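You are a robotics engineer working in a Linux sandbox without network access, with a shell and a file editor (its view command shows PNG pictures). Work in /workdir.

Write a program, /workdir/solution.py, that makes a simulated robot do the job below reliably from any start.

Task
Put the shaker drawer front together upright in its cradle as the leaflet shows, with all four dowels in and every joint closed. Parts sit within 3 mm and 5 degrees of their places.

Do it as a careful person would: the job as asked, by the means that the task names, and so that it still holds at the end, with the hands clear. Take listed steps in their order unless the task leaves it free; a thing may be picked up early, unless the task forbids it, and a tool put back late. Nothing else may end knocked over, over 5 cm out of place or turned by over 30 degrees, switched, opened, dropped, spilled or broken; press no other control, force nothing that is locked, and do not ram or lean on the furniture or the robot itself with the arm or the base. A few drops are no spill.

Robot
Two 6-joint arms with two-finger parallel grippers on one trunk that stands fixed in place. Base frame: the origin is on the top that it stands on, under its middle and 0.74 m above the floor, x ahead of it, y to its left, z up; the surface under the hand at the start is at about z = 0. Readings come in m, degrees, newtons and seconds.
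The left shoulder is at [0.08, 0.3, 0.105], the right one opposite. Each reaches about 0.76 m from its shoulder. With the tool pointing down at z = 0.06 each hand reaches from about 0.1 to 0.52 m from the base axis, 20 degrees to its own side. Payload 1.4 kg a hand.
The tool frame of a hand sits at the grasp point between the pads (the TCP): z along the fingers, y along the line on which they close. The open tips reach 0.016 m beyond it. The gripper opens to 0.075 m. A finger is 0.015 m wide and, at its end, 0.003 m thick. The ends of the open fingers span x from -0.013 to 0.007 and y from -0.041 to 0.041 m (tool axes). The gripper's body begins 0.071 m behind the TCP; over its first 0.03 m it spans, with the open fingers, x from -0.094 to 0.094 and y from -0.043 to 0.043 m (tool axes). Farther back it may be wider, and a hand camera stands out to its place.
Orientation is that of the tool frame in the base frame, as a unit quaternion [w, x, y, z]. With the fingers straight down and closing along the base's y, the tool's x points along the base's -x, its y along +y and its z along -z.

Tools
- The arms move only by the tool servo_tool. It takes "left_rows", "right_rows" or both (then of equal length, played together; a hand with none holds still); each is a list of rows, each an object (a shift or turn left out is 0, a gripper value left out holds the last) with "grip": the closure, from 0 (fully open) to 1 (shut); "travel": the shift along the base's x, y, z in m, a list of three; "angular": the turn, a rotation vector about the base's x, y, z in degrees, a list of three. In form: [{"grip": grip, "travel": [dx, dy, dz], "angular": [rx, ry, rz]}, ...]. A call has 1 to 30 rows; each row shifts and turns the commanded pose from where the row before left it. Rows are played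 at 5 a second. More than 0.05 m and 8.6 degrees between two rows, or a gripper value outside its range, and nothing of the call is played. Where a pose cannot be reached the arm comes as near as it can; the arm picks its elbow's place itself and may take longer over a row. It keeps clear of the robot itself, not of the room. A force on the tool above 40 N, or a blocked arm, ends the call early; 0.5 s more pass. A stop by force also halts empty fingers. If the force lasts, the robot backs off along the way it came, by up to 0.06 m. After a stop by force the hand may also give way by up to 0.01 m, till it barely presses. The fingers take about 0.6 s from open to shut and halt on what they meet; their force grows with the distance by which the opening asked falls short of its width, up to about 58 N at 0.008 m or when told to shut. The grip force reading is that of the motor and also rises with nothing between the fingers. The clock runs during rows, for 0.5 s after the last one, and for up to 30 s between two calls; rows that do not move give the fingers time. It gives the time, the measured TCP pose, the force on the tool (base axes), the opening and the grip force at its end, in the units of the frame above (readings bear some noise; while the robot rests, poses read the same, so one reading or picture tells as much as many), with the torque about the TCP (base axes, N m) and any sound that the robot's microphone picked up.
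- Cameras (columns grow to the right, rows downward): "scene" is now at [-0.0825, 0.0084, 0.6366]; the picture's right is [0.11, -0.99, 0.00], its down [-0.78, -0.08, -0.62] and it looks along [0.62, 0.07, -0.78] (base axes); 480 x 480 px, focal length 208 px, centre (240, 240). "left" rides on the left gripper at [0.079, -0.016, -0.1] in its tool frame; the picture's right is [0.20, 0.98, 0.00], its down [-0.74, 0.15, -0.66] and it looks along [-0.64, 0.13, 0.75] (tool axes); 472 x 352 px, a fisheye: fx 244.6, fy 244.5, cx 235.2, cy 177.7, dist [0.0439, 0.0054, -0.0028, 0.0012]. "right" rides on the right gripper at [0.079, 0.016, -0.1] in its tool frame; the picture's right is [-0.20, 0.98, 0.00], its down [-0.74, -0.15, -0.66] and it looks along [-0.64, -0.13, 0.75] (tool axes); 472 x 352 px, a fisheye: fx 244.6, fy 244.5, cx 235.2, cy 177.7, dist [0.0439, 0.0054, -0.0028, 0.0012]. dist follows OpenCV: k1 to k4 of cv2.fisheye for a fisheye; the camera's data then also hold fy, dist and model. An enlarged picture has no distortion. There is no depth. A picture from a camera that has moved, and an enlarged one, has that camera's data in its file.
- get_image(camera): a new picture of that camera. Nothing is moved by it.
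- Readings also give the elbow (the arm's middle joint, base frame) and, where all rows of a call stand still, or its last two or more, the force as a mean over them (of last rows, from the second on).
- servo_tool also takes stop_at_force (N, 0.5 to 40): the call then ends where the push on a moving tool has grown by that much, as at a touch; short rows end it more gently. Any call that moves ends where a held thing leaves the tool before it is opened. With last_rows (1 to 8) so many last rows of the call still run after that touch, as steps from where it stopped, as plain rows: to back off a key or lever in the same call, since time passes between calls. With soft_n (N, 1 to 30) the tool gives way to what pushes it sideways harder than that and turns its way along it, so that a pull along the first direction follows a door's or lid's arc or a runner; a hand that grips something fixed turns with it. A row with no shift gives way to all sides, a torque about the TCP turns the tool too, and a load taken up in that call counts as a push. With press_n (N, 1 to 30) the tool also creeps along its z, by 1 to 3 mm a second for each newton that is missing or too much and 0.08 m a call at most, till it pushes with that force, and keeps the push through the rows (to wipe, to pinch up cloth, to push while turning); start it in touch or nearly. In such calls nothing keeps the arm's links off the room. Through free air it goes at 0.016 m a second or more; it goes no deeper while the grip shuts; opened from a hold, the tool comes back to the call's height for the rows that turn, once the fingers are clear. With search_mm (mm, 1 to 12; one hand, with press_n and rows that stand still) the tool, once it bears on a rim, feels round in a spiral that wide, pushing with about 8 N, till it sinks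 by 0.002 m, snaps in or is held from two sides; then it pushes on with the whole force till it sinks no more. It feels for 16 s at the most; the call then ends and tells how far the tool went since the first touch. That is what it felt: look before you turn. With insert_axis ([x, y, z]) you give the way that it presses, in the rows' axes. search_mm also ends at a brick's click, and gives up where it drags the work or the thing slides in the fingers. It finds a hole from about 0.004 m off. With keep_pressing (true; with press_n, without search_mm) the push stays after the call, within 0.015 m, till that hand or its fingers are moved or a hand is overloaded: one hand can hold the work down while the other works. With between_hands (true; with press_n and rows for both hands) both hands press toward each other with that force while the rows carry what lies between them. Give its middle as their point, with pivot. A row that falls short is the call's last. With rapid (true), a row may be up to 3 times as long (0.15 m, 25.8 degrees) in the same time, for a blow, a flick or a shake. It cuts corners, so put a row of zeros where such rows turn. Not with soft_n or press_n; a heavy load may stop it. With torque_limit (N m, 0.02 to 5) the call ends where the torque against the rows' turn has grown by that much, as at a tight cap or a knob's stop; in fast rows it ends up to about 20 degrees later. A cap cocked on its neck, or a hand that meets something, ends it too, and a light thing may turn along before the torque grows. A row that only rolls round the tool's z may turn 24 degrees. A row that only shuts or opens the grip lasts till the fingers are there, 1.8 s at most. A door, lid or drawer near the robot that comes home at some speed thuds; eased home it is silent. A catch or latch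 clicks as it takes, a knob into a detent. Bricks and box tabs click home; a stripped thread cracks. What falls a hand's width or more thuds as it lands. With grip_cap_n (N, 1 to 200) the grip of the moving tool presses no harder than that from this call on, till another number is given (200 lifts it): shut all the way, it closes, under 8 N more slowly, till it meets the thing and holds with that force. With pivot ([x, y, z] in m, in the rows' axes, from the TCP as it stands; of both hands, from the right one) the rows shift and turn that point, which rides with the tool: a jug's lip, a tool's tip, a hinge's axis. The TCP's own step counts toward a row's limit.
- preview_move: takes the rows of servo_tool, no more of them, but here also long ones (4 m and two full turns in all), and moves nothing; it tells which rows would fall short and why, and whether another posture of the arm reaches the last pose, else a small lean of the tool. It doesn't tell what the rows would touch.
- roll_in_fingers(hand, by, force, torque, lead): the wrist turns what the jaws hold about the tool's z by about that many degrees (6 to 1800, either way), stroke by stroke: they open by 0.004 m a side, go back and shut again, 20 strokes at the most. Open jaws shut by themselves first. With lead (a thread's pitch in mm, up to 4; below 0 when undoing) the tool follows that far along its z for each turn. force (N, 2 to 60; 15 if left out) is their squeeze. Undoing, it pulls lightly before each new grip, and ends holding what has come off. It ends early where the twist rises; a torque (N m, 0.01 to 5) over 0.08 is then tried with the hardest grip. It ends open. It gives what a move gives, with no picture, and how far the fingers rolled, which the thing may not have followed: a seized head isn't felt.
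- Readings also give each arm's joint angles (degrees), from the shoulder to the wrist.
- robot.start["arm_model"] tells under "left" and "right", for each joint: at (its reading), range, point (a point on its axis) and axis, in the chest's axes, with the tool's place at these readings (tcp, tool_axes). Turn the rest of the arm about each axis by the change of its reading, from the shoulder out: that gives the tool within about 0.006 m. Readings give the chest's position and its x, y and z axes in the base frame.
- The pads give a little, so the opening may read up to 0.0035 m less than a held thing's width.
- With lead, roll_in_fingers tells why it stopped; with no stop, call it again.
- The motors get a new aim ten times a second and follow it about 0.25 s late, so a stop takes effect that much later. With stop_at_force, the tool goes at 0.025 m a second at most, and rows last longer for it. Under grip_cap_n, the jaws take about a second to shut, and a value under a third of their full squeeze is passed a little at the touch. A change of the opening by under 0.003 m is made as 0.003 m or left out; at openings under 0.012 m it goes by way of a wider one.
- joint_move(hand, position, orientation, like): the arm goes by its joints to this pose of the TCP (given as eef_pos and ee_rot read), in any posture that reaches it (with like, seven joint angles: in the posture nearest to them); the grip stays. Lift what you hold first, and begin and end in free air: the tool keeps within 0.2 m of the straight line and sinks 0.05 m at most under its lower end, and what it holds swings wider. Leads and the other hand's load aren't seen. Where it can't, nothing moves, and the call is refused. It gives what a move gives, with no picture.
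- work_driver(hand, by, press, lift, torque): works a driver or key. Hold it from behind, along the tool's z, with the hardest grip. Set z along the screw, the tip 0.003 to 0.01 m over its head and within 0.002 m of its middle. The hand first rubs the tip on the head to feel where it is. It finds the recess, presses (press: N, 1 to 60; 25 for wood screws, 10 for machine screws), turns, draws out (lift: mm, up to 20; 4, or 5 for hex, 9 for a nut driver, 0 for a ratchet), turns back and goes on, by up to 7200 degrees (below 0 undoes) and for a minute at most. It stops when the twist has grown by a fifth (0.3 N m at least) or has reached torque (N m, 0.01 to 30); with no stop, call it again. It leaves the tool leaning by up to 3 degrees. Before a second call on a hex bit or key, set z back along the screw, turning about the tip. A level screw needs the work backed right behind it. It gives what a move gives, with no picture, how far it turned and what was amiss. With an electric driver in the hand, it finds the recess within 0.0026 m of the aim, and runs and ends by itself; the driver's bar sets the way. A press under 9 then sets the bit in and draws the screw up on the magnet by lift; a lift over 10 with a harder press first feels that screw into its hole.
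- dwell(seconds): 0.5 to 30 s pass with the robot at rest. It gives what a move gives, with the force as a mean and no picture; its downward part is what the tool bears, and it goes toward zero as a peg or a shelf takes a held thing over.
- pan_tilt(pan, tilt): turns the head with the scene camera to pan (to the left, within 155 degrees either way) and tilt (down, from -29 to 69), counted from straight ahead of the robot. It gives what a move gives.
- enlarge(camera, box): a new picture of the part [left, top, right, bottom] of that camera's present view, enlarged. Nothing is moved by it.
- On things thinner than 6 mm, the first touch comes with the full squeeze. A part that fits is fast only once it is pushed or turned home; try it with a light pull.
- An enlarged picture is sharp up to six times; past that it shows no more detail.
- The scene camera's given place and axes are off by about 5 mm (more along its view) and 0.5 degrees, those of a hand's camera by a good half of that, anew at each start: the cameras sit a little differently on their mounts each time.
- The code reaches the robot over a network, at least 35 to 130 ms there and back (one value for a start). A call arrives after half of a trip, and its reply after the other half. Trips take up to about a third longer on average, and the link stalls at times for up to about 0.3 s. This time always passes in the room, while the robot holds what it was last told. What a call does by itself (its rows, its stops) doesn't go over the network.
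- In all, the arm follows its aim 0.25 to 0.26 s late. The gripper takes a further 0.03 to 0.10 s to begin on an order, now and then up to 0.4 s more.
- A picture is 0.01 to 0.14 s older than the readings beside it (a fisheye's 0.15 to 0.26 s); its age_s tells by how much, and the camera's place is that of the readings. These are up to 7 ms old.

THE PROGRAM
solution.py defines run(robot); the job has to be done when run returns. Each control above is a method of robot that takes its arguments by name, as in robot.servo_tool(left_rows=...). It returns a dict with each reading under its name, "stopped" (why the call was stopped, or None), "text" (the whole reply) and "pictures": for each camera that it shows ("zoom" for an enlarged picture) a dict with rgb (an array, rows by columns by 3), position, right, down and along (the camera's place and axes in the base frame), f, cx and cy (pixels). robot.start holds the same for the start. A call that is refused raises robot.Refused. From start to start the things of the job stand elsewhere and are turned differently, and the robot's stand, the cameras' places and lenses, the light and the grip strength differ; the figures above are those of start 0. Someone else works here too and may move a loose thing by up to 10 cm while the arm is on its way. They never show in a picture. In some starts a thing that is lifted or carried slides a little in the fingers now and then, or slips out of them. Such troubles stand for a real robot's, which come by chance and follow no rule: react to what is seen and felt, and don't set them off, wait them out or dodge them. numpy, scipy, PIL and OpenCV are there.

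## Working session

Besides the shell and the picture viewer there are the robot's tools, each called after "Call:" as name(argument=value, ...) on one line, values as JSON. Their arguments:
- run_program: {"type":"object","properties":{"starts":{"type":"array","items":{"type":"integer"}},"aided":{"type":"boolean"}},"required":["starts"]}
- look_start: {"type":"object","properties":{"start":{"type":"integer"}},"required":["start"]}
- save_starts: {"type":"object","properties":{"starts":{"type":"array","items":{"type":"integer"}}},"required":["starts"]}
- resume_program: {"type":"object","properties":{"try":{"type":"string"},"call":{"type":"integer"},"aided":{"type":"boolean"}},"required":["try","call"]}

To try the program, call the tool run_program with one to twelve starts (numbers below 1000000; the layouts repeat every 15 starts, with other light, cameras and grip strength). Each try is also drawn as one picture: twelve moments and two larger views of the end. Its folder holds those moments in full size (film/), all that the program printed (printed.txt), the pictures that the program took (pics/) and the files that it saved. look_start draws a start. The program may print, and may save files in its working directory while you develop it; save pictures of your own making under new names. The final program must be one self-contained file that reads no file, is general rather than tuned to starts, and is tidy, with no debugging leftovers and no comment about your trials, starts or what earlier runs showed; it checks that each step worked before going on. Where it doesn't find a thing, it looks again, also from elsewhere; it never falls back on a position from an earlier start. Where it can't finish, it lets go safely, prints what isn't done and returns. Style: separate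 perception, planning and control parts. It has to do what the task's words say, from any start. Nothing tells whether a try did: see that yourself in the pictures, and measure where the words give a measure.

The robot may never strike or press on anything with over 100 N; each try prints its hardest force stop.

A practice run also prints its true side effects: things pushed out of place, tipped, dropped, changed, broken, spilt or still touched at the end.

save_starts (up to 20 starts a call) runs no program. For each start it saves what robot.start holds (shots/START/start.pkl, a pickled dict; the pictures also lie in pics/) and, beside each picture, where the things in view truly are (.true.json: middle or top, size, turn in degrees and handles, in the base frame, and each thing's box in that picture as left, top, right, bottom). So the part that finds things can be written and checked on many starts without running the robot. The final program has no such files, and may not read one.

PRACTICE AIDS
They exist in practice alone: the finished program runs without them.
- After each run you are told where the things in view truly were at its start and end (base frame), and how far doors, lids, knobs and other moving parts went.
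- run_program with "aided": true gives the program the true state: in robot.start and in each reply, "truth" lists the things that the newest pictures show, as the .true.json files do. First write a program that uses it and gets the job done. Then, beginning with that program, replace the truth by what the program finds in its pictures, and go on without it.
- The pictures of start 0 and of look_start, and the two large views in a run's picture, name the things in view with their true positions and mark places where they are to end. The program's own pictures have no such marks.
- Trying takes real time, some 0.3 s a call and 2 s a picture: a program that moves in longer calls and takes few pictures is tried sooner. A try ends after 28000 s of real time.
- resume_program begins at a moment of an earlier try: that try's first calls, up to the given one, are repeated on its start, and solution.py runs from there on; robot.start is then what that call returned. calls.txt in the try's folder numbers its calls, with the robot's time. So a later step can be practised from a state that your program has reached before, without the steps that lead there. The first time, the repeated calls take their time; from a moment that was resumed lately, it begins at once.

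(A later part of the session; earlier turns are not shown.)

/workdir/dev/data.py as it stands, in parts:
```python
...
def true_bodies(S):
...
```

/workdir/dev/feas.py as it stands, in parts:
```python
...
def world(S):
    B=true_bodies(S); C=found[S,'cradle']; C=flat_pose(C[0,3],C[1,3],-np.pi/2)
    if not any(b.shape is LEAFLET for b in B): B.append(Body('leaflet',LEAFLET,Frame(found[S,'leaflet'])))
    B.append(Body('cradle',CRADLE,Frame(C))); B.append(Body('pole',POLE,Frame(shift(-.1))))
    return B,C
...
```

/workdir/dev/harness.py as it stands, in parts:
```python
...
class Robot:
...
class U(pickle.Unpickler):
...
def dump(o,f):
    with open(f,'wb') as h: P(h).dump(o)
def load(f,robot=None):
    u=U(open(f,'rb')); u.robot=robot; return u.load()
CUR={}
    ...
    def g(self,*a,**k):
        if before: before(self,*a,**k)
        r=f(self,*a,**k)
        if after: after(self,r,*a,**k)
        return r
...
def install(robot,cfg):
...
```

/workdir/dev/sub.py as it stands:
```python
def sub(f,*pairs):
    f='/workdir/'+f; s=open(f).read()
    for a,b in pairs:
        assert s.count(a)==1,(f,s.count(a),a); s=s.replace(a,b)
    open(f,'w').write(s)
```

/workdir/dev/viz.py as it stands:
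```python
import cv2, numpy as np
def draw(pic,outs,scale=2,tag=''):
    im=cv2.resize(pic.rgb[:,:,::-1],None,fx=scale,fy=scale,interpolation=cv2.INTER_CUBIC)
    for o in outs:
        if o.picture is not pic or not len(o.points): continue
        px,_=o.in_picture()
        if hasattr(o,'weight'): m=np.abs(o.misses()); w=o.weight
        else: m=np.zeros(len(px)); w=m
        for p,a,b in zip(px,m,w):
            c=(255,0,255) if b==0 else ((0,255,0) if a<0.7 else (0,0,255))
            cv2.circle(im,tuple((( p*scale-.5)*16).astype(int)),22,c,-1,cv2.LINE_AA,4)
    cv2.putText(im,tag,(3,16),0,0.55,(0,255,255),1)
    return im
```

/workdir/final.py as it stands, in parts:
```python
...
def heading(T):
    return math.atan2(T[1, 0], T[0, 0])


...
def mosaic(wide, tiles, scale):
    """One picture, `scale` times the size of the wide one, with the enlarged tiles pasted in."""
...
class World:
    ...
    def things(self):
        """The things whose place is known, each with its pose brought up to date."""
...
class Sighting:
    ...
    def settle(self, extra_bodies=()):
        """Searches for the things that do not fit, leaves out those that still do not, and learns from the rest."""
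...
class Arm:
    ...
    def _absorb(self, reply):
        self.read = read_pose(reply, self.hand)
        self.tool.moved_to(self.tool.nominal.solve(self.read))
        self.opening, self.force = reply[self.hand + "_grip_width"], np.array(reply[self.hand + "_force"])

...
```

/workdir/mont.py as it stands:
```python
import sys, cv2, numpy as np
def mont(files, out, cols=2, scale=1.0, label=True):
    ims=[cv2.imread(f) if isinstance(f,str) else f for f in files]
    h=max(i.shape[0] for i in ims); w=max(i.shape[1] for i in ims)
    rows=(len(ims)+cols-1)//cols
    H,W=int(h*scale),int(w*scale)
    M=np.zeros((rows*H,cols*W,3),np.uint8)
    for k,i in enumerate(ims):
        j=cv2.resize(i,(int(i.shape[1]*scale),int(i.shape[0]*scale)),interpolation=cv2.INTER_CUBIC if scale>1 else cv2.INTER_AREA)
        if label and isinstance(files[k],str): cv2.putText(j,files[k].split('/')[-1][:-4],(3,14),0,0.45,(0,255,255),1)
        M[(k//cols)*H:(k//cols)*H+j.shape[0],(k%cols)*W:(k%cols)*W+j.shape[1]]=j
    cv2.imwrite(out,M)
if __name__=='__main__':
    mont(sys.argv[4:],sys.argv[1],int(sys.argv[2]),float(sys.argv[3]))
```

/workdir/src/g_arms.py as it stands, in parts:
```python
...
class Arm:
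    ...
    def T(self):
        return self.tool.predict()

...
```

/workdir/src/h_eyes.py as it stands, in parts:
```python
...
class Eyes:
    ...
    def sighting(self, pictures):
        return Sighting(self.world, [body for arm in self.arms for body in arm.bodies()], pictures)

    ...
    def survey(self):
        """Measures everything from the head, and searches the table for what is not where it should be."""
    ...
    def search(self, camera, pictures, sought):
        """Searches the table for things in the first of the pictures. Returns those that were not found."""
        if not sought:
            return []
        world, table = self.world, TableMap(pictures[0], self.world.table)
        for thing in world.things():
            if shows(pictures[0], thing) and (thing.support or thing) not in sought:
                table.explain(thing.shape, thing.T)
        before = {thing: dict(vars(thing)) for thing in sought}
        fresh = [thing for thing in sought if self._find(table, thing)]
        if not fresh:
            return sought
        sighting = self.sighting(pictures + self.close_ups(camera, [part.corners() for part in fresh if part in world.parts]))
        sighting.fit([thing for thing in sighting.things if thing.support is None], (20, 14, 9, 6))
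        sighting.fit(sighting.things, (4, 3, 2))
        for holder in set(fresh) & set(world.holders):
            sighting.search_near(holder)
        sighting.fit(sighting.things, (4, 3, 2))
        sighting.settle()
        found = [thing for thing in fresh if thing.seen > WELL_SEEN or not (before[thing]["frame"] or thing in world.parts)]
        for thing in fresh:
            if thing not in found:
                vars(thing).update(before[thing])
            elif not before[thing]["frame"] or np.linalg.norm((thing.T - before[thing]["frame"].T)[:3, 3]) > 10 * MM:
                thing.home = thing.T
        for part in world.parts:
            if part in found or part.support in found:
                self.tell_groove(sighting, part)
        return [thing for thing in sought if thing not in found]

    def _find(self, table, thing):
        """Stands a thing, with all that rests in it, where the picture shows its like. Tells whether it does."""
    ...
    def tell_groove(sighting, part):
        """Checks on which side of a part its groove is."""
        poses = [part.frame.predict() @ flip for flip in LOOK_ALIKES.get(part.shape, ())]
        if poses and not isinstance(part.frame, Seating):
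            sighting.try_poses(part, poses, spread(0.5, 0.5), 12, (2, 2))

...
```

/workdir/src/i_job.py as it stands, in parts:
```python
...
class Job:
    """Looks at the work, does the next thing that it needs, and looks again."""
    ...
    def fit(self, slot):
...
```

```bash
cd /workdir; cat src/i_job.py
```

```text
from h_eyes import *
# ======================================================================================
# Control: taking, carrying, pressing and letting go
# ======================================================================================

BERTH = 25 * MM


class Hands:
    """The moves that are the same for every part."""

    def __init__(self, world, arms, eyes, planner):
        self.world, self.arms, self.eyes, self.planner = world, arms, eyes, planner
        self.doubts = set()

    def raise_arms(self):
        for arm in self.arms:
            halfway = (arm.tool.q + PARKED) / 2
            arm.follow([np.r_[arm.tool.q[0], halfway[1:]], PARKED])

    def travel(self, arm, posture):
        for _ in range(2):
            route = PathFinder(self.planner.space(arm), arm.posture(), posture, BERTH, self.planner.random).find()
            if route:
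                return arm.follow([arm.tool.readings_for(q) for q in route[1:]])
            arm.withdraw(20 * MM * UP)
        raise Setback(f"there is no free way for the {arm.hand} arm")

    def park(self, arm):
        postures = PARKED + np.radians([[0, 0, 0, 0, 0, roll] for roll in (0, 45, -45, 90, -90)])
        posture = postures[np.argmax(np.minimum(self.planner.space(arm).clearance(postures), BERTH)) if arm.held else 0]
        if np.abs(arm.posture() - posture).max() > 8 * DEG:
            self.travel(arm, posture)

    def go_near(self, arm, T, ways, room=4 * DEG):
        """Takes the tool to the pose T shifted by the first of these ways for which the arm has room."""
        postures = arm.chain.solve(np.array([eased(arm.chain, pose(None, way) @ T, room) for way in ways]))
        fitness = np.minimum(arm.chain.margin(postures) / (2 * DEG), self.planner.space(arm).clearance(postures) / (8 * MM))
        self.travel(arm, postures[np.argmax(np.minimum(fitness, 1.0))])

    def look_around(self, sought):
        """Searches the table with the cameras of the hands."""
        for arm, x, y in itertools.product(self.planner.free_arms(), (0.25, 0.5), (-0.18, 0.18)):
            posture = self.planner.lookout(arm, arm.chain.base * [0, 1, 0] + [x, y, 0]) if sought else None
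            if posture is not None:
                self.park(self.planner.other(arm))
                self.travel(arm, posture)
                sought = self.eyes.search(arm.hand, self.eyes.look(arm).pictures, sought)

    @staticmethod
    def depth_in(arm, part, T, way):
        """How far the tool has to go along a way from T until its fingers are off the part."""
        centres, radii = tool_spheres(0.0, arm.camera.relative[:3, 3])
        backs = np.arange(15, 125, 5) * MM
        gaps = Obstacles([part]).gaps(transform(T, centres) + backs[:, None, None] * way, radii)
        return backs[min(np.argmax(np.r_[gaps > 3 * MM, True]), len(backs) - 1)]

    def make_sure_of(self, thing):
        """Raises a setback the first time that a thing does not show where it is believed to be."""
        if thing.seen < WELL_SEEN and thing.frame not in self.doubts:
            self.doubts.add(thing.frame)
            raise Setback(f"the {thing.name} does not show where it was")

    def grip(self, arm, part, grasp, way=UP):
        """Closes the fingers on a part, coming in against `way` and looking twice on the way."""
        def target(back=0.0):
            self.world.things()
            return pose(None, back * way) @ part.T @ grasp.T

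        loose = part.support if part.support in self.world.holders else part
        depth = self.depth_in(arm, part, target(), way)
        if part.support is not self.planner.other(arm):
            self.park(self.planner.other(arm))
        arm.open_to(grasp.width + 2 * FINGER_ROOM)
        self.go_near(arm, target(), (depth + np.arange(65, 0, -15) * MM)[:, None] * way)
        self.eyes.look(arm, sought=[loose])
        self.make_sure_of(loose)
        if self.planner.space(arm, [part]).clearance(arm.chain.solve(target()[None]))[0] < 5 * MM:
            arm.open_to(grasp.width + FINGER_ROOM)
        with arm.ready_to_withdraw((depth + 15 * MM) * way):
            arm.glide(target(depth + 8 * MM))
            self.eyes.tell_groove(self.eyes.look(arm, [target()[:3, 3]], from_head=False), part)
            self.make_sure_of(loose)
            self.make_sure_of(part)
            arm.glide(target(18 * MM))
            for back in (10, 4, 0):
                arm.steer(target(back * MM), tolerance=0.8 * MM, tries=1 if back else 3)
            arm.shut()
            if not -3.5 * MM < arm.opening - grasp.width < 1.5 * MM:
                part.seen = 0.0
                raise Setback(f"the fingers did not close on the {part.name}")

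    def let_go(self, arm, part, way=UP):
        """Opens the fingers, and draws them off the part."""
        arm.open_to(arm.opening + FINGER_ROOM)
        arm.tool.loosen(0.7)
        arm.withdraw((self.depth_in(arm, part, arm.T, way) + 10 * MM) * way)

    def pick(self, arm, part, grasp):
        self.grip(arm, part, grasp)
        arm.take(part)
        arm.withdraw((PICK_LIFT + 4 * MM) * UP)
        self.eyes.look(arm)

    def hand_over(self, giver, costs):
        """Passes the part to the other arm, which takes it with a grasp that is cheap by `costs`."""
        taker, part = self.planner.other(giver), giver.held
        self.park(taker)
        meeting = self.planner.meeting(giver, costs)
        if meeting is None:
            raise Setback(f"there is no way to hand the {part.name} over")
        posture, grasp = meeting
        self.travel(giver, posture)
        self.eyes.look(giver)
        self.grip(taker, part, grasp, -(part.T @ grasp.T)[:3, 2])
        taker.take(part)
        self.let_go(giver, part, -giver.T[:3, 2])
        self.park(giver)
        self.eyes.look(taker)

    def set_down(self, arm):
        """Lays the part that an arm holds on a free spot of the table."""
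        part, T = arm.held, self.planner.resting_place(arm)
        if T is None:
            raise Setback(f"there is no room to lay the {part.name} down")
        self.go_near(arm, T, np.array([50, 30, 15])[:, None] * MM * UP)
        self.eyes.look(arm)
        arm.glide(T, 0.15)
        arm.bear_down([shift(z=-3 * MM) @ T], 2.0)
        part.support = part.frame = None
        arm.open_to(arm.opening + FINGER_ROOM)
        arm.withdraw(50 * MM * UP)

    def slide(self, holder, T):
        """Slides a holder over the table, with one of its parts as a handle."""
        for part in self.world.contents(holder):
            option = self.planner.repick(part, T @ part.frame.relative, [holder, *self.world.contents(holder)])
            if option:
                arm, grasp = option
                self.grip(arm, part, grasp)
                handle = inverse(arm.T) @ holder.T
                with contextlib.suppress(Stopped):
                    for pace in (0.15, 0.1):
                        arm.glide(T @ inverse(handle), pace)
                at = arm.T @ handle
                holder.frame.move_to(flat_pose(*at[:2, 3], heading(at)))
                self.world.things()
                self.let_go(arm, part)
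                self.eyes.look(arm)
                return

    def press(self, part, point, depth, force):
        """Presses a point of a part, which is given in its own axes, down with the shut fingertips."""
        def target(above):
            self.world.things()
            return pose(R, transform(part.T, point) + above * UP - R @ tip)

        option = self.planner.pressing(transform(part.T, point), force)
        if option is None:
            return
        arm, R, tip = option
        self.park(self.planner.other(arm))
        arm.shut()
        self.go_near(arm, target(0.0), np.array([55, 40, 25, 15])[:, None] * MM * UP)
        self.eyes.look(arm)
        with arm.ready_to_withdraw(25 * MM * UP):
            arm.glide(target(14 * MM))
            for aboves in ((10, 6), (3,)):
                self.eyes.look(arm, [transform(part.T, point)])
                for above in aboves:
                    arm.steer(target(above * MM), tip[None], 0.8 * MM, 3)
            arm.bear_down([target(0.0)], 3.0, 0.1, tip)
            for push in (force, 0.0):
                arm.bear_down([target(-min(depth, 10 * MM))], push, 0.2, tip)
        arm.withdraw(25 * MM * UP)
        self.eyes.look(arm, [transform(part.T, point)], [part])


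# ======================================================================================
# Control: fitting a part
# ======================================================================================

HOVER = 3 * MM  # over a mouth, while the part is aimed
ENTERED = -1.5 * MM
ASTRAY = 4.5 * MM  # a tip that is this far from a mouth has gone down beside it
HOPS = 10


class Fitting:
    """Puts the part that an arm holds into its slot."""

    def __init__(self, job, arm, slot):
        self.world, self.eyes, self.planner, self.hands = job.world, job.eyes, job.planner, job.hands
        self.arm, self.slot, self.part = arm, slot, arm.held

    def tool_at(self, T):
        return T @ inverse(self.part.frame.relative)

    def over_seat(self, height):
        return self.tool_at(shift(z=height) @ self.planner.seat(self.slot))

    def height(self):
        return self.planner.heights(self.slot, self.part).max()

    def tips(self, gate):
        """The points of the part that go into the mouths of a gate."""
        return transform(inverse(gate.offset(0.0) @ self.slot.nominal), gate.points)

    def offsets(self, gate):
        """How far the tips are from the mouths, in the cradle's axes."""
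        goal, tips = self.planner.at_gate(self.slot, gate, 0.0), self.tips(gate)
        return (transform(self.part.T, tips) - transform(goal, tips)) @ self.world.cradle.T[:3, :3]

    def above(self, gate):
        return self.offsets(gate)[:, 2].max()

    def miss(self, gate, aside=0.0):
        return np.linalg.norm((self.offsets(gate) - aside)[:, :2], axis=1).max()

    def look(self, gate):
        self.eyes.look(self.arm, gate.mouths(self.world.cradle))

    def steer(self, gate, above, aside, tries):
        T = pose(None, self.world.cradle.T[:3, :3] @ aside) @ self.planner.at_gate(self.slot, gate, above)
        self.arm.steer(self.tool_at(T), transform(self.part.frame.relative, self.tips(gate)), gate.play / 3, tries)

    def rise(self, gate, height, pace):
        """Raises the tips by this much, or lowers them, with no change of aim."""
        now, then = (self.planner.at_gate(self.slot, gate, self.above(gate) + more) for more in (0.0, height))
        self.arm.glide(then @ inverse(now) @ self.arm.T, pace)

    def approach(self):
        arm, slot, gate, held = self.arm, self.slot, self.slot.gates[0], self.part.frame.relative
        over = self.tool_at(self.planner.at_gate(slot, gate, slot.clear))
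        self.hands.go_near(arm, over, np.array([40, 25, 15, 8])[:, None] * MM * UP, 0.0)
        self.eyes.look(arm, [gate.mouths(self.world.cradle).mean(0)])
        has_slid = np.linalg.norm(step_between(held, self.part.frame.relative)[:3]) > 5 * MM
        if has_slid and np.isinf(self.planner.place_costs(arm, slot, [arm.grasp(GRASPS[slot.shape])])[0][0]):
            raise Setback(f"the {slot.name} has slid too far in the fingers")

    def enter(self):
        """Gets the part through its gates. Where it comes down on a rim, it is lifted and aimed a little aside."""
        slot = self.slot
        with self.arm.ready_to_withdraw((slot.clear + 25 * MM) * UP):
            self.arm.glide(self.tool_at(self.planner.at_gate(slot, slot.gates[0], slot.clear + 10 * MM)))
            self.look(slot.gates[0])
            for hops in itertools.count():
                gate = next((gate for gate in slot.gates if self.above(gate) > ENTERED or self.miss(gate) > ASTRAY), None)
                if gate is None:
                    return
                if hops == HOPS:
                    raise Setback(f"the {slot.name} does not go in")
                turned, radius = gate.tries * 137.5 * DEG, 0.45 * gate.play * math.sqrt(max(gate.tries - 1, 0) % 12)
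                self.hop(gate, radius * np.array([0.6 * math.cos(turned), math.sin(turned), 0]))
                gate.tries += 1

    def hop(self, gate, aside):
        """Lifts the tips off the rim, aims them from just over the mouths and sinks them."""
        arm = self.arm
        if self.offsets(gate)[:, 2].min() < HOVER + 2 * MM or arm.is_blocked():
            goal = max(self.offsets(gate)[:, 2].min(), 0.0) + HOVER + 6 * MM
            arm.bear_down([arm.T], 0.0)
            for _ in range(3):
                if goal - self.offsets(gate)[:, 2].min() > 3 * MM:
                    self.rise(gate, goal - self.offsets(gate)[:, 2].min(), 0.15)
        for above in np.arange(self.above(gate) - (gate.pivot == math.inf) * 4 * MM, HOVER + 1 * MM, -4 * MM):
            self.steer(gate, above, aside, 1)
        for _ in range(3):
            self.steer(gate, HOVER, aside, 5)
            self.look(gate)
            if self.miss(gate, aside) < gate.play / 2 or arm.is_blocked():
                break
        for _ in range(2):
            is_on_course = self.miss(gate, aside) < gate.play + 1.2 * MM or self.above(gate) < 0
            if is_on_course and self.above(gate) > 1 * MM - gate.depth and not arm.is_blocked():
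                self.rise(gate, -gate.depth - self.above(gate), 0.05)
        if len(self.slot.gates) > 1 or self.above(gate) > ENTERED - 2 * MM:
            self.look(gate)

    def lowest(self):
        """How near to its seat the hand can bring the part without meeting anything."""
        heights = np.arange(0, max(STOPPING_SHORT) + 1 * MM, 3 * MM)
        spheres = tool_spheres(self.arm.opening + FINGER_ROOM, self.arm.camera.relative[:3, 3])
        space = Space(self.arm.chain, spheres, self.planner.obstacles(self.arm))
        is_free = space.clearance(self.arm.chain.solve(np.array([self.over_seat(h) for h in heights]))) > 0
        return heights[np.argmax(np.r_[is_free[:-1], True])]

    def lower(self):
        """Lowers a part that has a long way to go in its grooves. Tells whether the hand can go all the way."""
        lowest = self.lowest() if self.height() > 30 * MM else 0.0
        for _ in range(6):
            height = self.height()
            if height > max(lowest + 6 * MM, 30 * MM):
                stations = np.linspace(height, max(height - 22 * MM, lowest), 4)[1:]
                self.arm.bear_down([self.over_seat(h) for h in stations], 1.0, 0.12)
                self.look(self.slot.footing)
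        return lowest < 6 * MM

    def drive_home(self):
        """Pushes harder and harder until the part is seated, and rocks it where it hangs on the lip of a groove."""
        arm, slot, before = self.arm, self.slot, math.inf
        for force in slot.seat.pushes:
            arm.bear_down([self.over_seat(0.0)], force)
            self.look(slot.footing)
            if self.height() > 4 * MM and slot.shape in (PANEL, RAIL):
                feet = transform(self.part.frame.relative, ends_of(slot.shape)) - arm.T[2, :3] * slot.shape.high[2]
                arm.rock(self.over_seat(0.0), feet, (1.0 + 0.25 * force) * self.world.cradle.T[:3, 1])
                self.look(slot.footing)
            if self.height() < slot.seat.home or before - 0.5 * MM < self.height() < 6 * MM:
                break
            before = self.height()
        arm.bear_down([self.over_seat(self.planner.heights(slot, self.part).mean())], 1.0)
        if slot.shape is MUNTIN:
            self.centre()

    def centre(self):
        """Slides the part along its groove to the middle."""
        for _ in range(3):
            self.look(self.slot.footing)
            if self.planner.off_centre(self.slot, self.part) < 0.9 * MM:
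                return
            self.arm.bear_down([self.arm.T], 0.0)
            self.arm.steer(self.over_seat(2 * MM), self.part.frame.relative[None, :3, 3], 0.6 * MM, 4)

    def finish(self):
        """Seats the part as far as the hand can, lets go of it and measures how it sits."""
        slot, part, cradle = self.slot, self.part, self.world.cradle
        with self.arm.ready_to_withdraw(25 * MM * UP):
            is_lowered = self.lower()
            if is_lowered:
                self.drive_home()
        slot.part = part
        part.sit_in(cradle, slot.nominal)
        self.hands.let_go(self.arm, part)
        if not is_lowered:
            part.frame.move_to(slot.nominal)
        self.eyes.look(self.arm, slot.footing.mouths(cradle), [part])


# ======================================================================================
# Control: the job
# ======================================================================================

SETBACKS = 14  # after which the job is given up
MENDINGS = 4  # tries at getting one part home after it was let go


class Job:
    """Looks at the work, does the next thing that it needs, and looks again."""

    def __init__(self, robot):
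        self.world, self.slots = World(), assembly_steps()
        self.arms = [Arm(robot, hand) for hand in HANDS]
        self.eyes = Eyes(robot, self.world, self.arms)
        self.planner = Planner(self.world, self.arms, self.slots[0])
        self.hands = Hands(self.world, self.arms, self.eyes, self.planner)
        self.origin, self.hunted, self.setbacks = None, set(), 0

    def carrier(self):
        return next((arm for arm in self.arms if arm.held), None)

    def next_slot(self):
        return next((slot for slot in self.slots if slot.part is None), None)

    def work(self):
        while self.setbacks < SETBACKS:
            try:
                self.take_stock()
                if not self.advance():
                    return
                self.planner.whim = 0.0
            except Setback as setback:
                print(f"Setback: {setback}.")
                self.setbacks += 1
                self.planner.whim += 0.7
                if isinstance(setback, Dropped):
                    self.account_for(setback.part)

    def take_stock(self):
        """Clears the view and finds out where everything is."""
        for arm in sorted(self.arms, key=lambda arm: arm.held is not None):
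            self.hands.park(arm)
        self.eyes.survey()
        lost = [thing for thing in self.world.misplaced() if thing is not self.world.leaflet
                and (thing.frame is None or thing.seen < UNSEEN and thing.frame not in self.hunted)]
        self.hunted.update(thing.frame for thing in lost)
        self.hands.look_around(lost)
        for slot in self.slots:
            if slot.part and slot.part.support is not self.world.cradle:
                slot.part = None
        for thing in lost:
            if thing.frame is None:
                raise Setback(f"a {thing.name} is not to be found")

    def account_for(self, part):
        """A part that slips where it was taken or over its seat falls in there. Else it has to be searched for."""
        slot, (frame, support) = self.next_slot(), self.origin
        at, origin = part.frame.predict()[:3, 3], frame.predict()[:3, 3]
        if slot.shape is part.shape and np.linalg.norm((at - self.planner.seat(slot)[:3, 3]) * [1, 1, 0.1]) < 15 * MM:
            slot.part = part
            part.sit_in(self.world.cradle, slot.nominal)
            part.frame.move_to(slot.nominal)
        elif support in [None] + self.world.holders and np.linalg.norm((at - origin) * [1, 1, 0.3]) < 20 * MM:
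            part.frame, part.support = frame, support
            frame.move_to(frame.relative)
        else:
            part.frame = part.support = None
        part.seen = 0.0

    def advance(self):
        """Mends one of the last parts or else fits the next one. Tells whether there was anything left to do."""
        slot = self.next_slot()
        for earlier in self.slots[:self.slots.index(slot) if slot else None][-2:]:
            if earlier.mendings < MENDINGS and not self.planner.is_home(earlier):
                self.mend(earlier)
                return True
        if slot:
            self.fit(slot)
        return slot is not None

    def fit(self, slot):
        print(f"Fitting the {slot.name}.")
        if self.carrier() and self.carrier().held.shape is not slot.shape:
            return self.hands.set_down(self.carrier())
        prospects = self.planner.prospects(slot)
        if self.carrier() is None:
            self.fetch(slot, prospects)
        arm = self.pass_on(slot, prospects)
        fitting = Fitting(self, arm, slot)
        fitting.approach()
        fitting.enter()
        fitting.finish()
        if slot is self.slots[-1]:
            self.press(slot)

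    def fetch(self, slot, prospects):
        if slot.shape is PANEL:
            self.bring_panels_near(slot, prospects)
        option = self.planner.pick(slot, prospects)
        if option is None:
            raise Setback(f"there is no part within reach for the {slot.name}")
        _, arm, part, grasp = option
        self.origin = part.frame, part.support
        self.hands.pick(arm, part, grasp)

    def bring_panels_near(self, slot, prospects):
        holder = self.world.holders[1]
        later = [other for other in self.slots if other.shape is PANEL and other.part is None and other is not slot]
        if len(self.world.contents(holder)) == 1 + len(later):
            T = self.planner.better_place(holder, [prospects] + [self.planner.prospects(other) for other in later])
            if T is not None:
                self.hands.slide(holder, T)

    def pass_on(self, slot, prospects):
        """Hands the part over until it is held in a way that is good for placing. Returns the arm that holds it."""
        for _ in range(4):
            arm = self.carrier()
            costs, flips = self.planner.place_costs(arm, slot, [arm.grasp(GRASPS[slot.shape])])
            if costs[0] < prospects[arm][1] + 1.5:
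                arm.held.frame.redefine(inverse(flips[0]))
                return arm
            self.hands.hand_over(arm, self.planner.onward(prospects[self.planner.other(arm)], GRASPS[slot.shape]))
        raise Setback(f"neither arm can place the {slot.name}")

    def mend(self, slot):
        """Presses a part that is not home, or takes hold of it again and seats it anew."""
        print(f"The {slot.name} is not home yet.")
        slot.mendings += 1
        part, needs_hold = slot.part, slot.shape is MUNTIN or (slot.mendings == 3 and slot.shape is not DOWEL)
        option = needs_hold and not self.carrier() and self.planner.repick(part, self.planner.seat(slot))
        if not option:
            return self.press(slot)
        arm, grasp = option
        self.hands.grip(arm, part, grasp)
        self.origin, slot.part = (part.frame, part.support), None
        arm.take(part)
        Fitting(self, arm, slot).finish()

    def press(self, slot):
        """Presses on the top of a part, first where it stands highest."""
        part = slot.part
        points = np.array([(x, 0.0, slot.shape.high[2] * slot.nominal[2, 2]) for x in slot.seat.points])
        for point in points[np.argsort(-transform(part.frame.predict(), points)[:, 2])]:
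            height = (transform(part.frame.predict(), point) - transform(self.planner.seat(slot), point))[2]
            self.hands.press(part, point, max(height, 0.0) + DOWEL_ROOM, slot.seat.press + 2 * max(slot.mendings - 1, 0))

    def wind_up(self):
        """Lays down what is still held and clears the hands."""
        for arm in self.arms:
            for _ in range(3):
                with contextlib.suppress(Setback):
                    if arm.held:
                        self.hands.set_down(arm)
                    self.hands.park(arm)

    def faults(self):
        for slot in self.slots:
            if slot.part is None:
                yield f"the {slot.name} is not in"
            elif slot.part.seen < UNSEEN:
                yield f"the {slot.name} does not show in its place"
            elif not self.planner.is_home(slot):
                yield f"the {slot.name} is not quite home"


def run(robot):
    job = Job(robot)
    job.hands.raise_arms()
    job.work()
    job.wind_up()
    faults = list(job.faults())
    print("Not done: " + "; ".join(faults) + "." if faults else "The drawer front is together.")
```

```bash
cd /workdir; ls b5 b5/*; sed -n 1,130p b5/h_eyes.py 2>/dev/null || sed -n 1,130p b5/src/h_eyes.py; diff b5/c_search.py src/c_search.py
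```

```text
b5/a_geometry.py
b5/b_edges.py
b5/c_search.py
b5/d_world.py
b5/e_space.py
b5/f2_planner.py
b5/f_plans.py
b5/g_arms.py
b5/h_eyes.py
b5/i_job.py

b5:
__pycache__
a_geometry.py
b_edges.py
c_search.py
d_world.py
e_space.py
f2_planner.py
f_plans.py
g_arms.py
h_eyes.py
i_job.py

b5/__pycache__:
a_geometry.cpython-313.pyc
b_edges.cpython-313.pyc
c_search.cpython-313.pyc
d_space.cpython-313.pyc
d_world.cpython-313.pyc
e_space.cpython-313.pyc
f2_planner.cpython-313.pyc
f_plans.cpython-313.pyc
g_arms.cpython-313.pyc
h_eyes.cpython-313.pyc
i_job.cpython-313.pyc
from g_arms import *
# ======================================================================================
# Control: taking pictures and bringing what is known up to date
# ======================================================================================

RESTING = {LEAFLET: (LEANING, (-140 * DEG, -40 * DEG)), RAIL: (shift(z=0.025), (-math.pi, 0.0))}
FOUND = 0.3  # the least merit of a search result that is followed up


class Eyes:
    """The three cameras."""

    def __init__(self, robot, world, arms):
        self.robot, self.world, self.arms = robot, world, arms
        self.lens = Picture(robot.start["pictures"]["scene"])
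        self.pan_tilt = robot.start["head pan, tilt"]
        self.head = Placement(self.lens.given, spread((5, 5, 8), 0.5), spread(0.03, 0.003))
        self.lens.frame = self.head
        self.pole = Body("pole", POLE, Frame(shift(-0.1)))

    def robot_bodies(self):
        return [body for arm in self.arms for body in arm.bodies()]

    def _enlarged(self, camera, box):
        return self.robot.enlarge(camera=camera, box=[int(v) for v in box])["pictures"]["zoom"]

    def close_up(self, camera, lens, points):
        """An enlarged picture around the points, or None if they are out of view."""
        pixels = lens.project(points)
        if not lens.contains(pixels).any():
            return None
        low, high = np.maximum(pixels.min(0), 0), np.minimum(pixels.max(0), (lens.width, lens.height))
        half = int(np.clip((high - low).max() / 2, 40, 110))
        middle = np.clip((low + high) / 2, half, np.array([lens.width, lens.height]) - half).astype(int)
        return Picture(self._enlarged(camera, np.r_[middle - half, middle + half]), lens.frame)

    def overview(self):
        """A sharp picture of the whole table from the head."""
        wide = self.robot.get_image(camera="scene")["pictures"]["scene"]
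        lens = Picture(wide)
        self.head.relative = lens.given @ inverse(self.lens.given) @ self.head.relative
        self.head.predict()
        self.lens, lens.frame = lens, self.head
        size = lens.width // 3
        top = np.clip(lens.project(np.array([0.7, 0.0, 0.15]))[1] - 10, 0, size)
        tiles = [self._enlarged("scene", (x, y, x + size, y + size)) for y in (top, top + size) for x in (0, size, 2 * size)]
        return Picture(mosaic(wide, tiles, 3), self.head)

    def survey(self):
        """Finds every thing that is not where it was believed to be."""
        world, picture = self.world, self.overview()
        table = TableMap(picture)
        if world.table is None:
            world.set_table(table.table)
        for thing in world.things():
            table.explain(thing.shape, thing.T)
        fresh = []
        for thing in [world.leaflet, world.cradle] + world.parts[:2] + world.holders:
            if thing.frame is None and self._search(table, thing):
                fresh.append(thing)
        sighting = Sighting(world, self.robot_bodies(), [picture])
        sighting.fit([thing for thing in sighting.things if thing.support is None], (20, 14, 9, 6))
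        sighting.fit(sighting.things, (4, 3, 2))
        for holder in world.holders:
            if holder in fresh:
                sighting.search_near(holder)
        sighting.fit(sighting.things, (4, 3, 2))
        sighting.settle()
        for part in world.parts:
            if part in fresh or part.support in fresh:
                self.tell_groove(sighting, part)

    def _search(self, table, thing):
        attitude, yaws = RESTING.get(thing.shape, (np.eye(4), (-math.pi, 0.0)))
        contents = [(shape, at) for _, shape, at in CONTENTS.get(thing.shape, [])]
        T, merit = table.find(thing.shape, attitude, [c for c in contents if c[0] is not DOWEL], yaws)
        if merit < FOUND:
            return False
        thing.stand(T)
        for part, (_, at) in zip(self.world.contents(thing), contents):
            part.rest_in(thing, at)
        for body in [thing] + self.world.contents(thing):
            table.explain(body.shape, body.T)
        return True

    @staticmethod
    def tell_groove(sighting, part):
        """Checks on which side of a part its groove is. Tells whether that is not the side believed so far."""
        poses = [part.frame.predict() @ flip for flip in LOOK_ALIKES.get(part.shape, ())]
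        return bool(poses) and sighting.try_poses(part, poses, spread(0.5, 0.5), 12, (2, 2))

    def look(self, arm, spots=(), radius=0.03, from_head=True):
        """Measures the hand, its load and the things in its view; the spots get enlarged pictures."""
        wide = Picture(self.robot.get_image(camera=arm.hand)["pictures"][arm.hand], arm.camera)
        sighting = Sighting(self.world, self.robot_bodies(), [wide])
        still = [thing for thing in sighting.things if thing is not arm.held]
        is_mount_unsure = arm.held is None and np.diag(arm.camera.covariance)[:3].min() > (1 * MM) ** 2
        fingers = [body for body in sighting.scene if body.name == "finger" and body.frame is arm.tool and is_mount_unsure]
        self._line_up(arm, sighting, still)
        sighting.fit(still + fingers, (14, 9, 6, 4, 3))
        for spot in spots:
            around = spot + radius * np.vstack([np.eye(3), -np.eye(3)])
            load = transform(arm.held.T, arm.held.shape.corners) if arm.held else around
            views = [(arm.hand, arm.lens, around),
                     ("scene", self.lens, np.vstack([around, load[np.linalg.norm(load - spot, axis=1) < 0.19]]))]
            sighting.pictures += filter(None, [self.close_up(*view) for view in views[:1 + from_head]])
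        if len(sighting.pictures) > 1:
            sighting.fit(still + fingers, (6, 4))
        if arm.held:
            before = arm.held.frame.relative
            if sighting.search_near(arm.held):
                print("slid", step_between(before, arm.held.frame.relative) / np.repeat([MM, DEG], 3))
        sighting.fit(sighting.things + fingers, (4, 3, 2))
        sighting.settle(fingers)
        return sighting

    @staticmethod
    def _line_up(arm, sighting, still):
        """Turns the tool, with all that rides on it, so that the still things lie roughly right in its picture."""
        wide = sighting.pictures[0]
        middle, offset = best_shift(wide, [thing for thing in still if shows(wide, thing)], sighting.scene, 44)
        seen, expected = wide.rays(np.array([middle + offset, middle]))
        eye = arm.camera.T[:3, 3]
        arm.tool.T = pose(None, eye) @ pose(rotation(np.cross(seen, expected))) @ pose(None, -eye) @ arm.tool.T
        for frame in [arm.camera] + ([arm.held.frame] if arm.held else []):
            frame.ride()
16c16
<     """How likely each pixel of an overview is to show each material, and how far the table reaches."""
---
>     """How likely each pixel of a picture is to show each material, and how far the table reaches."""
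18c18
<     def __init__(self, picture):
---
>     def __init__(self, picture, table=None):
30a31,33
>         self.table = self._bounds(grid) if table is None else table
> 
>     def _bounds(self, grid):
33c36
<         self.table = np.percentile(top, (0.5, 99.5), axis=0) + [[-0.01], [0.01]]
---
>         return np.percentile(top, (0.5, 99.5), axis=0) + [[-0.01], [0.01]]
48c51,52
<         outline = cv2.convexHull((self.picture.project(transform(T, shape.corners)) - 0.5).round().astype(np.int32))
---
>         pixels = self.picture.project(transform(T, shape.skin(0.03)))
>         outline = cv2.convexHull((pixels - 0.5).round().astype(np.int32))
79c83
<     def find(self, shape, attitude, contents=(), yaws=(-math.pi, 0.0)):
---
>     def find(self, shape, attitude, contents, yaws):
```

```bash
cd /workdir; cat dev/harness.py; cat dev/sol_main.py; cat build.py
```

```text
"""dev only: counts calls, saves states for resuming, draws the fits"""
import sys,os,io,json,pickle,time,glob,traceback,importlib
sys.path[:0]=['/workdir/dev','/workdir/src','/workdir']
import numpy as np, cv2
import i_job as J, d_world as W, a_geometry as A, h_eyes as E, g_arms as GA
from viz import draw
from mont import mont
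np.set_printoptions(precision=1,suppress=True,linewidth=200)
SHAPES={n:v for m in (A,J) for n,v in vars(m).items() if isinstance(v,A.Shape)}
NAMES={id(v):n for n,v in SHAPES.items()}
class Robot:
    def __init__(s,robot,n=0): s.r=robot; s.n=n; s.start=robot.start; s.Refused=getattr(robot,'Refused',Exception); s.log=[]; s.last=None; s.pics=0
    def __getattr__(s,name):
        if name.startswith('_'): raise AttributeError(name)
        def f(**kw):
            r=getattr(s.r,name)(**kw); s.n+=1; s.pics+=name in ('get_image','enlarge')
            s.log.append((s.n,name,kw,{k:v for k,v in r.items() if k!='pictures'}))
            if 'clock' in r: s.last=r
            if r.get('stopped'): print(f'  [{s.n}] STOP',r['stopped'])
            snd=[l for l in r.get('text','').split('\n') if 'sound' in l or 'heard' in l]
            if snd: print(f'  [{s.n}]',snd)
            return r
        return f
class P(pickle.Pickler):
    def persistent_id(s,o):
        if isinstance(o,Robot): return 'robot'
        if isinstance(o,A.Shape): return NAMES.get(id(o))
class U(pickle.Unpickler):
    def persistent_load(s,k): return s.robot if k=='robot' else SHAPES[k]
def dump(o,f):
    with open(f,'wb') as h: P(h).dump(o)
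def load(f,robot=None):
    u=U(open(f,'rb')); u.robot=robot; return u.load()
CUR={}
def mark(name):
    r=CUR['robot']; dump(CUR['job'],f'state_{r.n}.pkl'); print(f'@{r.n} {name}')
def wrap(cls,name,before=None,after=None):
    f=getattr(cls,name)
    def g(self,*a,**k):
        if before: before(self,*a,**k)
        r=f(self,*a,**k)
        if after: after(self,r,*a,**k)
        return r
    setattr(cls,name,g)
U6=A.STEP_UNITS; MM=A.MM; DEG=A.DEG
def say(f,tag,gate):
    print(tag,(f.offsets(gate)/MM).ravel(),'h',f.planner.heights(f.slot,f.part)/MM,'lean',A.step_between(f.planner.seat(f.slot),f.part.T)[3:]/DEG,'F',f.arm.force)
def offs(job,slot):
    job.world.things(); return A.step_between(job.world.cradle.T@slot.nominal,slot.part.T)/U6
def install(robot,cfg):
    CUR['robot']=robot; os.makedirs('fits',exist_ok=True); CUR['cal']=[]
    acc=W.Sighting.accept; os.makedirs('looks',exist_ok=True)
    def save(self,arm,*a,**k): dump((CUR['job'],arm,a,k,CUR["robot"].pics),f'looks/{CUR["robot"].n:04d}.pkl')
    if not cfg.get('replay'):
        wrap(E.Eyes,'look',save); wrap(E.Eyes,'survey',lambda s:save(s,None))
        wrap(J.Job,'take_stock',lambda s:mark('stock'),lambda s,r:print('stock',' '.join(f'{sl.name[-5:]}{offs(s,sl)}' for sl in [x for x in s.slots if x.part][-3:])))
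    def accept(self):
        fit=self.last; s=''
        for fr in fit.frames:
            if isinstance(fr,W.ToolPlacement):
                d=A.step_between(fr.pose_at(fr.q),fr.T); s+=f' tool {np.linalg.norm(d[:3])*1000:.1f}mm {np.degrees(np.linalg.norm(d[3:])):.2f}°'
        acc(self); s+=''.join(f' ?{t.name}:{t.seen:.2f}' for t in self.things if t.seen<W.WELL_SEEN)
        bodies=list(dict.fromkeys(o.body for o in fit.outlines))
        s+=' | '+' '.join(f'{b.name[:3]}{"*" if isinstance(getattr(b,"support",0),GA.Arm) else ""}:{fit.support(b)[0]:.2f}/{fit.support(b)[1]}' for b in bodies if fit.support(b)[1]>8)
        if cfg.get('verbose',1): print(f'  [{CUR["robot"].n}] fit'+s)
        ims=[draw(p,fit.outlines,1.5 if p.width<600 else 1 if p.width<1000 else .5,f'{CUR["robot"].n}') for p,_ in fit.views]
        mont(ims,f'fits/{CUR["robot"].n:04d}.jpg',min(len(ims),3))
    W.Sighting.accept=accept
    sn=W.Sighting.search_near
    def search_near(self,t):
        b=t.frame.relative; r=sn(self,t); d=A.step_between(b,t.frame.relative)/U6
        if r and np.abs(d).max()>1: print('  moved',t.name,d)
        return r
    W.Sighting.search_near=search_near
    wrap(E.Eyes,'search',None,lambda s,r,c,p,sought:sought and print('search',c,[t.name for t in sought],'not found',[t.name for t in r]))
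    F=J.Fitting
    wrap(F,'look',None,lambda s,r,g:say(s,'look',g)); wrap(F,'steer',None,lambda s,r,g,*a:say(s,'steer',g)); wrap(F,'rise',None,lambda s,r,g,h,p:say(s,'up' if h>0 else 'down',g))
    wrap(F,'hop',lambda s,g,a:print('hop',s.slot.gates.index(g),g.tries)); wrap(F,'finish',lambda s:print(f'@{CUR["robot"].n} entered'),lambda s,r:print('left',offs(CUR['job'],s.slot)))
    wrap(F,'lowest',None,lambda s,r:print('lowest',r))
    wrap(GA.Arm,'bear_down',None,lambda s,r,p,f,*a:f>1 and print(f'push {f} F',s.force,'off',(s.T[:3,3]-p[-1][:3,3])/MM)); wrap(GA.Arm,'rock',lambda *a:print('rock'))
    wrap(GA.Arm,'shut',None,lambda s,r:print('shut',s.opening,s.force))
    wrap(J.Planner,'pick',None,lambda s,r,sl,p:r and print('==',sl.name,r[1].hand,round(r[0],2),r[3].T[:3,3]/MM,round(A.lean(r[3].T)/DEG),r[3].width))
    wrap(J.Planner,'pressing',None,lambda s,r,*a:print('press',r and (r[0].hand,round(180-A.lean(r[1])/DEG),r[2]/MM)))
    wrap(J.Job,'press',None,lambda s,r,sl:print('pressed',offs(s,sl),s.planner.heights(sl,sl.part)/MM))
    wrap(J.Hands,'hand_over',lambda s,g,c:print(f'@{CUR["robot"].n} hand over from',g.hand))
    wrap(J.Hands,'slide',lambda s,h,T:print('slide',A.step_between(h.T,T)/U6),lambda s,r,h,T:print('slid',A.step_between(h.home,h.T)/U6))
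    wrap(J.Hands,'look_around',lambda s,l:l and print('look around',[t.name for t in l]))
def migrate(job): return job
def session(raw,body):
    cfg=json.load(open('/workdir/dev/cfg.json')); t=time.time()
    if cfg.get('resume') and raw.start.get('clock')!=0:
        n=int(cfg['resume'].split('_')[-1][:-4]); robot=Robot(raw,n); job=load(cfg['resume'],robot); fresh=False; migrate(job)
    else:
        robot=Robot(raw); job=J.Job(robot); fresh=True
    CUR['job']=job; install(robot,cfg)
    try: body(job,fresh,cfg)
    except Exception: print(traceback.format_exc()[-1200:])
    finally:
        pickle.dump((robot.log,CUR['cal']),open('log.pkl','wb')); mark('end'); print(f'{time.time()-t:.0f} s real')
import sys; sys.path[:0]=['/workdir/dev','/workdir/src']
import harness as H
def body(job,fresh,cfg):
    if fresh: job.hands.raise_arms()
    job.work(); job.wind_up()
    print('RESULT',list(job.faults()),'setbacks',job.setbacks,'mendings',[s.mendings for s in job.slots],'tries',[[g.tries for g in s.gates] for s in job.slots])
def run(robot): H.session(robot,body)
"""Concatenates src/*.py into final.py"""
import re
ORDER='a_geometry b_edges c_search d_world e_space f_plans f2_planner g_arms h_eyes i_job'.split()
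parts=[re.sub(r'^from \w+ import \*\n','',open(f'/workdir/src/{n}.py').read()).strip('\n') for n in ORDER]
open('/workdir/final.py','w').write('\n\n\n'.join(parts)+'\n')
```

```bash
cd /workdir; cat > /tmp/e1.py <<'EOF'
from sub import sub
sub('src/h_eyes.py',
('''        sighting.settle()
        found = [thing for thing in fresh if thing.seen > WELL_SEEN or not (before[thing]["frame"] or thing in world.parts)]
        for thing in fresh:
            if thing not in found:
                vars(thing).update(before[thing])
            elif not before[thing]["frame"] or np.linalg.norm((thing.T - before[thing]["frame"].T)[:3, 3]) > 10 * MM:
                thing.home = thing.T
        for part in world.parts:
            if part in found or part.support in found:
                self.tell_groove(sighting, part)
        return [thing for thing in sought if thing not in found]
''','''        for part in world.parts:
            if part in fresh or part.support in fresh:
                self.tell_groove(sighting, part)
        sighting.fit(sighting.things, (3, 2))
        sighting.settle()
        found = [thing for thing in fresh if thing.seen >= needed[thing]]
        for thing in fresh:
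            if thing not in found:
                vars(thing).update(before[thing])
            elif not before[thing]["frame"] or np.linalg.norm((thing.T - before[thing]["frame"].T)[:3, 3]) > 10 * MM:
                thing.home = thing.T
        return [thing for thing in sought if thing not in found]
'''),
('''        fresh = [thing for thing in sought if self._find(table, thing)]
''','''        needed = {thing: WELL_SEEN if thing.frame else 0.35 * (thing in world.parts) for thing in sought}
        fresh = [thing for thing in sought if self._find(table, thing)]
'''))
EOF
PYTHONPATH=dev:. python /tmp/e1.py
cat > dev/surveys.py <<'EOF'
"""offline surveys of all layouts -> dev/jobs/S.pkl"""
import os; os.environ['OMP_NUM_THREADS']='1'; os.environ['OPENBLAS_NUM_THREADS']='1'
import harness as H, pickle, glob, sys, time
from i_job import *
from data import true_bodies
class Fake:
    def __init__(s,S):
        s.start=pickle.load(open(f'/workdir/shots/{S}/start.pkl','rb')); s.L=[l[3] for l in pickle.load(open(glob.glob(f'/workdir/runs/00[89]_start{S}/log.pkl')[0],'rb'))]; s.n=0; s.pics=0; s.got=[]
    def get_image(s,**k): s.got.append(s.L.pop(0)); return s.got[-1]
    def enlarge(s,camera,box):
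        if len(s.got)<7: return s.get_image()
        m=mosaic(s.got[0]['pictures']['scene'],[g['pictures']['zoom'] for g in s.got[1:]],3); l,t,r,b=[3*v for v in box]
        return {'pictures':{'zoom':dict(m,rgb=np.ascontiguousarray(m['rgb'][t:b,l:r]),cx=m['cx']-l,cy=m['cy']-t)}}
def make(S):
    f=Fake(S); r=H.Robot(f); job=Job(r); f.L.pop(0); last=f.L.pop(0)
    for a in job.arms: a._absorb(last); a.aim=a.read
    if os.environ.get('DRAW'):
        os.makedirs(f'/tmp/sv{S}',exist_ok=True); os.chdir(f'/tmp/sv{S}'); H.CUR['job']=job; H.install(r,{'replay':1})
    t=time.time(); job.eyes.survey(); s=f'{S} {time.time()-t:.0f}s '; tb=true_bodies(S)
    for th in job.world.things():
        c=[b for b in tb if b.shape is th.shape]
        if c and th.shape is not LEAFLET:
            b=min(c,key=lambda b:np.linalg.norm(b.T[:3,3]-th.T[:3,3])); e=(th.T[:3,3]-b.T[:3,3])*1000
            if th.support is None: s+=f'{th.name[:3]} {e[0]:.0f},{e[1]:.0f},{(heading(th.T)-heading(b.T)+np.pi/2)%np.pi/DEG-90:.0f}° | '
            if th.shape is RAIL and b.T[2,2]*th.T[2,2]<0 or th.shape is STILE and b.T[:3,0]@th.T[:3,0]<0: s+=f' WRONG {th.name} '
        if th.seen<.6: s+=f' ?{th.name}:{th.seen:.2f} '
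    s+=' MISSING '+str([t.name for t in job.world.everything if not t.frame])
    print(s,flush=True); os.makedirs('/workdir/dev/jobs',exist_ok=True); H.dump(job,f'/workdir/dev/jobs/{S}.pkl')
if __name__=='__main__':
    for S in sys.argv[1:]: make(int(S))
EOF
cd dev; (python surveys.py 0 1 2 3 4 5 6 7 > /tmp/s1.txt 2>&1 &) ; python surveys.py 8 9 10 11 12 13 14 > /tmp/s2.txt 2>&1; sleep 25; cat /tmp/s1.txt /tmp/s2.txt
```

```text
0 15s rai -7,-5,1° |  WRONG rail rai -6,-2,0° | sti -9,-2,-1° | pan -5,-1,1° | dow -5,-1,-0° |  MISSING []
Traceback (most recent call last):
  File "/workdir/dev/surveys.py", line 30, in <module>
    for S in sys.argv[1:]: make(int(S))
                           ~~~~^^^^^^^^
  File "/workdir/dev/surveys.py", line 19, in make
    t=time.time(); job.eyes.survey(); s=f'{S} {time.time()-t:.0f}s '; tb=true_bodies(S)
                   ~~~~~~~~~~~~~~~^^
  File "/workdir/src/h_eyes.py", line 57, in survey
    world, pictures = self.world, [self.overview()]
                                   ~~~~~~~~~~~~~^^
  File "/workdir/src/h_eyes.py", line 52, in overview
    tiles = [self._enlarged("scene", (x, y, x + size, y + size)) for y in (top, top + size) for x in (0, size, 2 * size)]
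             ~~~~~~~~~~~~~~^^^^^^^^^^^^^^^^^^^^^^^^^^^^^^^^^^^^^
  File "/workdir/src/h_eyes.py", line 33, in _enlarged
    return self.robot.enlarge(camera=camera, box=[int(v) for v in box])["pictures"]["zoom"]
           ~~~~~~~~~~~~~~~~~~^^^^^^^^^^^^^^^^^^^^^^^^^^^^^^^^^^^^^^^^^^
  File "/workdir/dev/harness.py", line 16, in f
    r=getattr(s.r,name)(**kw); s.n+=1; s.pics+=name in ('get_image','enlarge')
  File "/workdir/dev/surveys.py", line 11, in enlarge
    if len(s.got)<7: return s.get_image()
                            ~~~~~~~~~~~^^
  File "/workdir/dev/surveys.py", line 9, in get_image
    def get_image(s,**k): s.got.append(s.L.pop(0)); return s.got[-1]
                                       ~~~~~~~^^^
IndexError: pop from empty list
```

```bash
cd /workdir/dev; cat /tmp/s2.txt; python - <<'EOF'
import pickle,glob
for S in (0,1,9,14):
    g=glob.glob(f'/workdir/runs/00[89]_start{S}/log.pkl'); print(g)
    L=pickle.load(open(g[0],'rb'))
    print([(l[1],list(l[3].get('pictures',{}).keys())) for l in L])
EOF
```

```text
Traceback (most recent call last):
  File "/workdir/dev/surveys.py", line 30, in <module>
    for S in sys.argv[1:]: make(int(S))
                           ~~~~^^^^^^^^
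  File "/workdir/dev/surveys.py", line 19, in make
    t=time.time(); job.eyes.survey(); s=f'{S} {time.time()-t:.0f}s '; tb=true_bodies(S)
                   ~~~~~~~~~~~~~~~^^
  File "/workdir/src/h_eyes.py", line 57, in survey
    world, pictures = self.world, [self.overview()]
                                   ~~~~~~~~~~~~~^^
  File "/workdir/src/h_eyes.py", line 52, in overview
    tiles = [self._enlarged("scene", (x, y, x + size, y + size)) for y in (top, top + size) for x in (0, size, 2 * size)]
             ~~~~~~~~~~~~~~^^^^^^^^^^^^^^^^^^^^^^^^^^^^^^^^^^^^^
  File "/workdir/src/h_eyes.py", line 33, in _enlarged
    return self.robot.enlarge(camera=camera, box=[int(v) for v in box])["pictures"]["zoom"]
           ~~~~~~~~~~~~~~~~~~^^^^^^^^^^^^^^^^^^^^^^^^^^^^^^^^^^^^^^^^^^
  File "/workdir/dev/harness.py", line 16, in f
    r=getattr(s.r,name)(**kw); s.n+=1; s.pics+=name in ('get_image','enlarge')
  File "/workdir/dev/surveys.py", line 11, in enlarge
    if len(s.got)<7: return s.get_image()
                            ~~~~~~~~~~~^^
  File "/workdir/dev/surveys.py", line 9, in get_image
    def get_image(s,**k): s.got.append(s.L.pop(0)); return s.got[-1]
                                       ~~~~~~~^^^
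IndexError: pop from empty list
['/workdir/runs/008_start0/log.pkl']
[('', []), ('', []), ('wide', ['scene']), ('tile', ['zoom']), ('tile', ['zoom']), ('tile', ['zoom']), ('tile', ['zoom']), ('tile', ['zoom']), ('tile', ['zoom'])]
['/workdir/runs/008_start1/log.pkl']
[('', []), ('', []), ('wide', ['scene']), ('tile', ['zoom']), ('tile', ['zoom']), ('tile', ['zoom']), ('tile', ['zoom']), ('tile', ['zoom']), ('tile', ['zoom'])]
['/workdir/runs/009_start9/log.pkl']
[('', []), ('', []), ('wide', ['scene']), ('tile', ['zoom']), ('tile', ['zoom']), ('tile', ['zoom']), ('tile', ['zoom']), ('tile', ['zoom']), ('tile', ['zoom'])]
['/workdir/runs/009_start14/log.pkl']
[('', []), ('', []), ('wide', ['scene']), ('tile', ['zoom']), ('tile', ['zoom']), ('tile', ['zoom']), ('tile', ['zoom']), ('tile', ['zoom']), ('tile', ['zoom'])]
```

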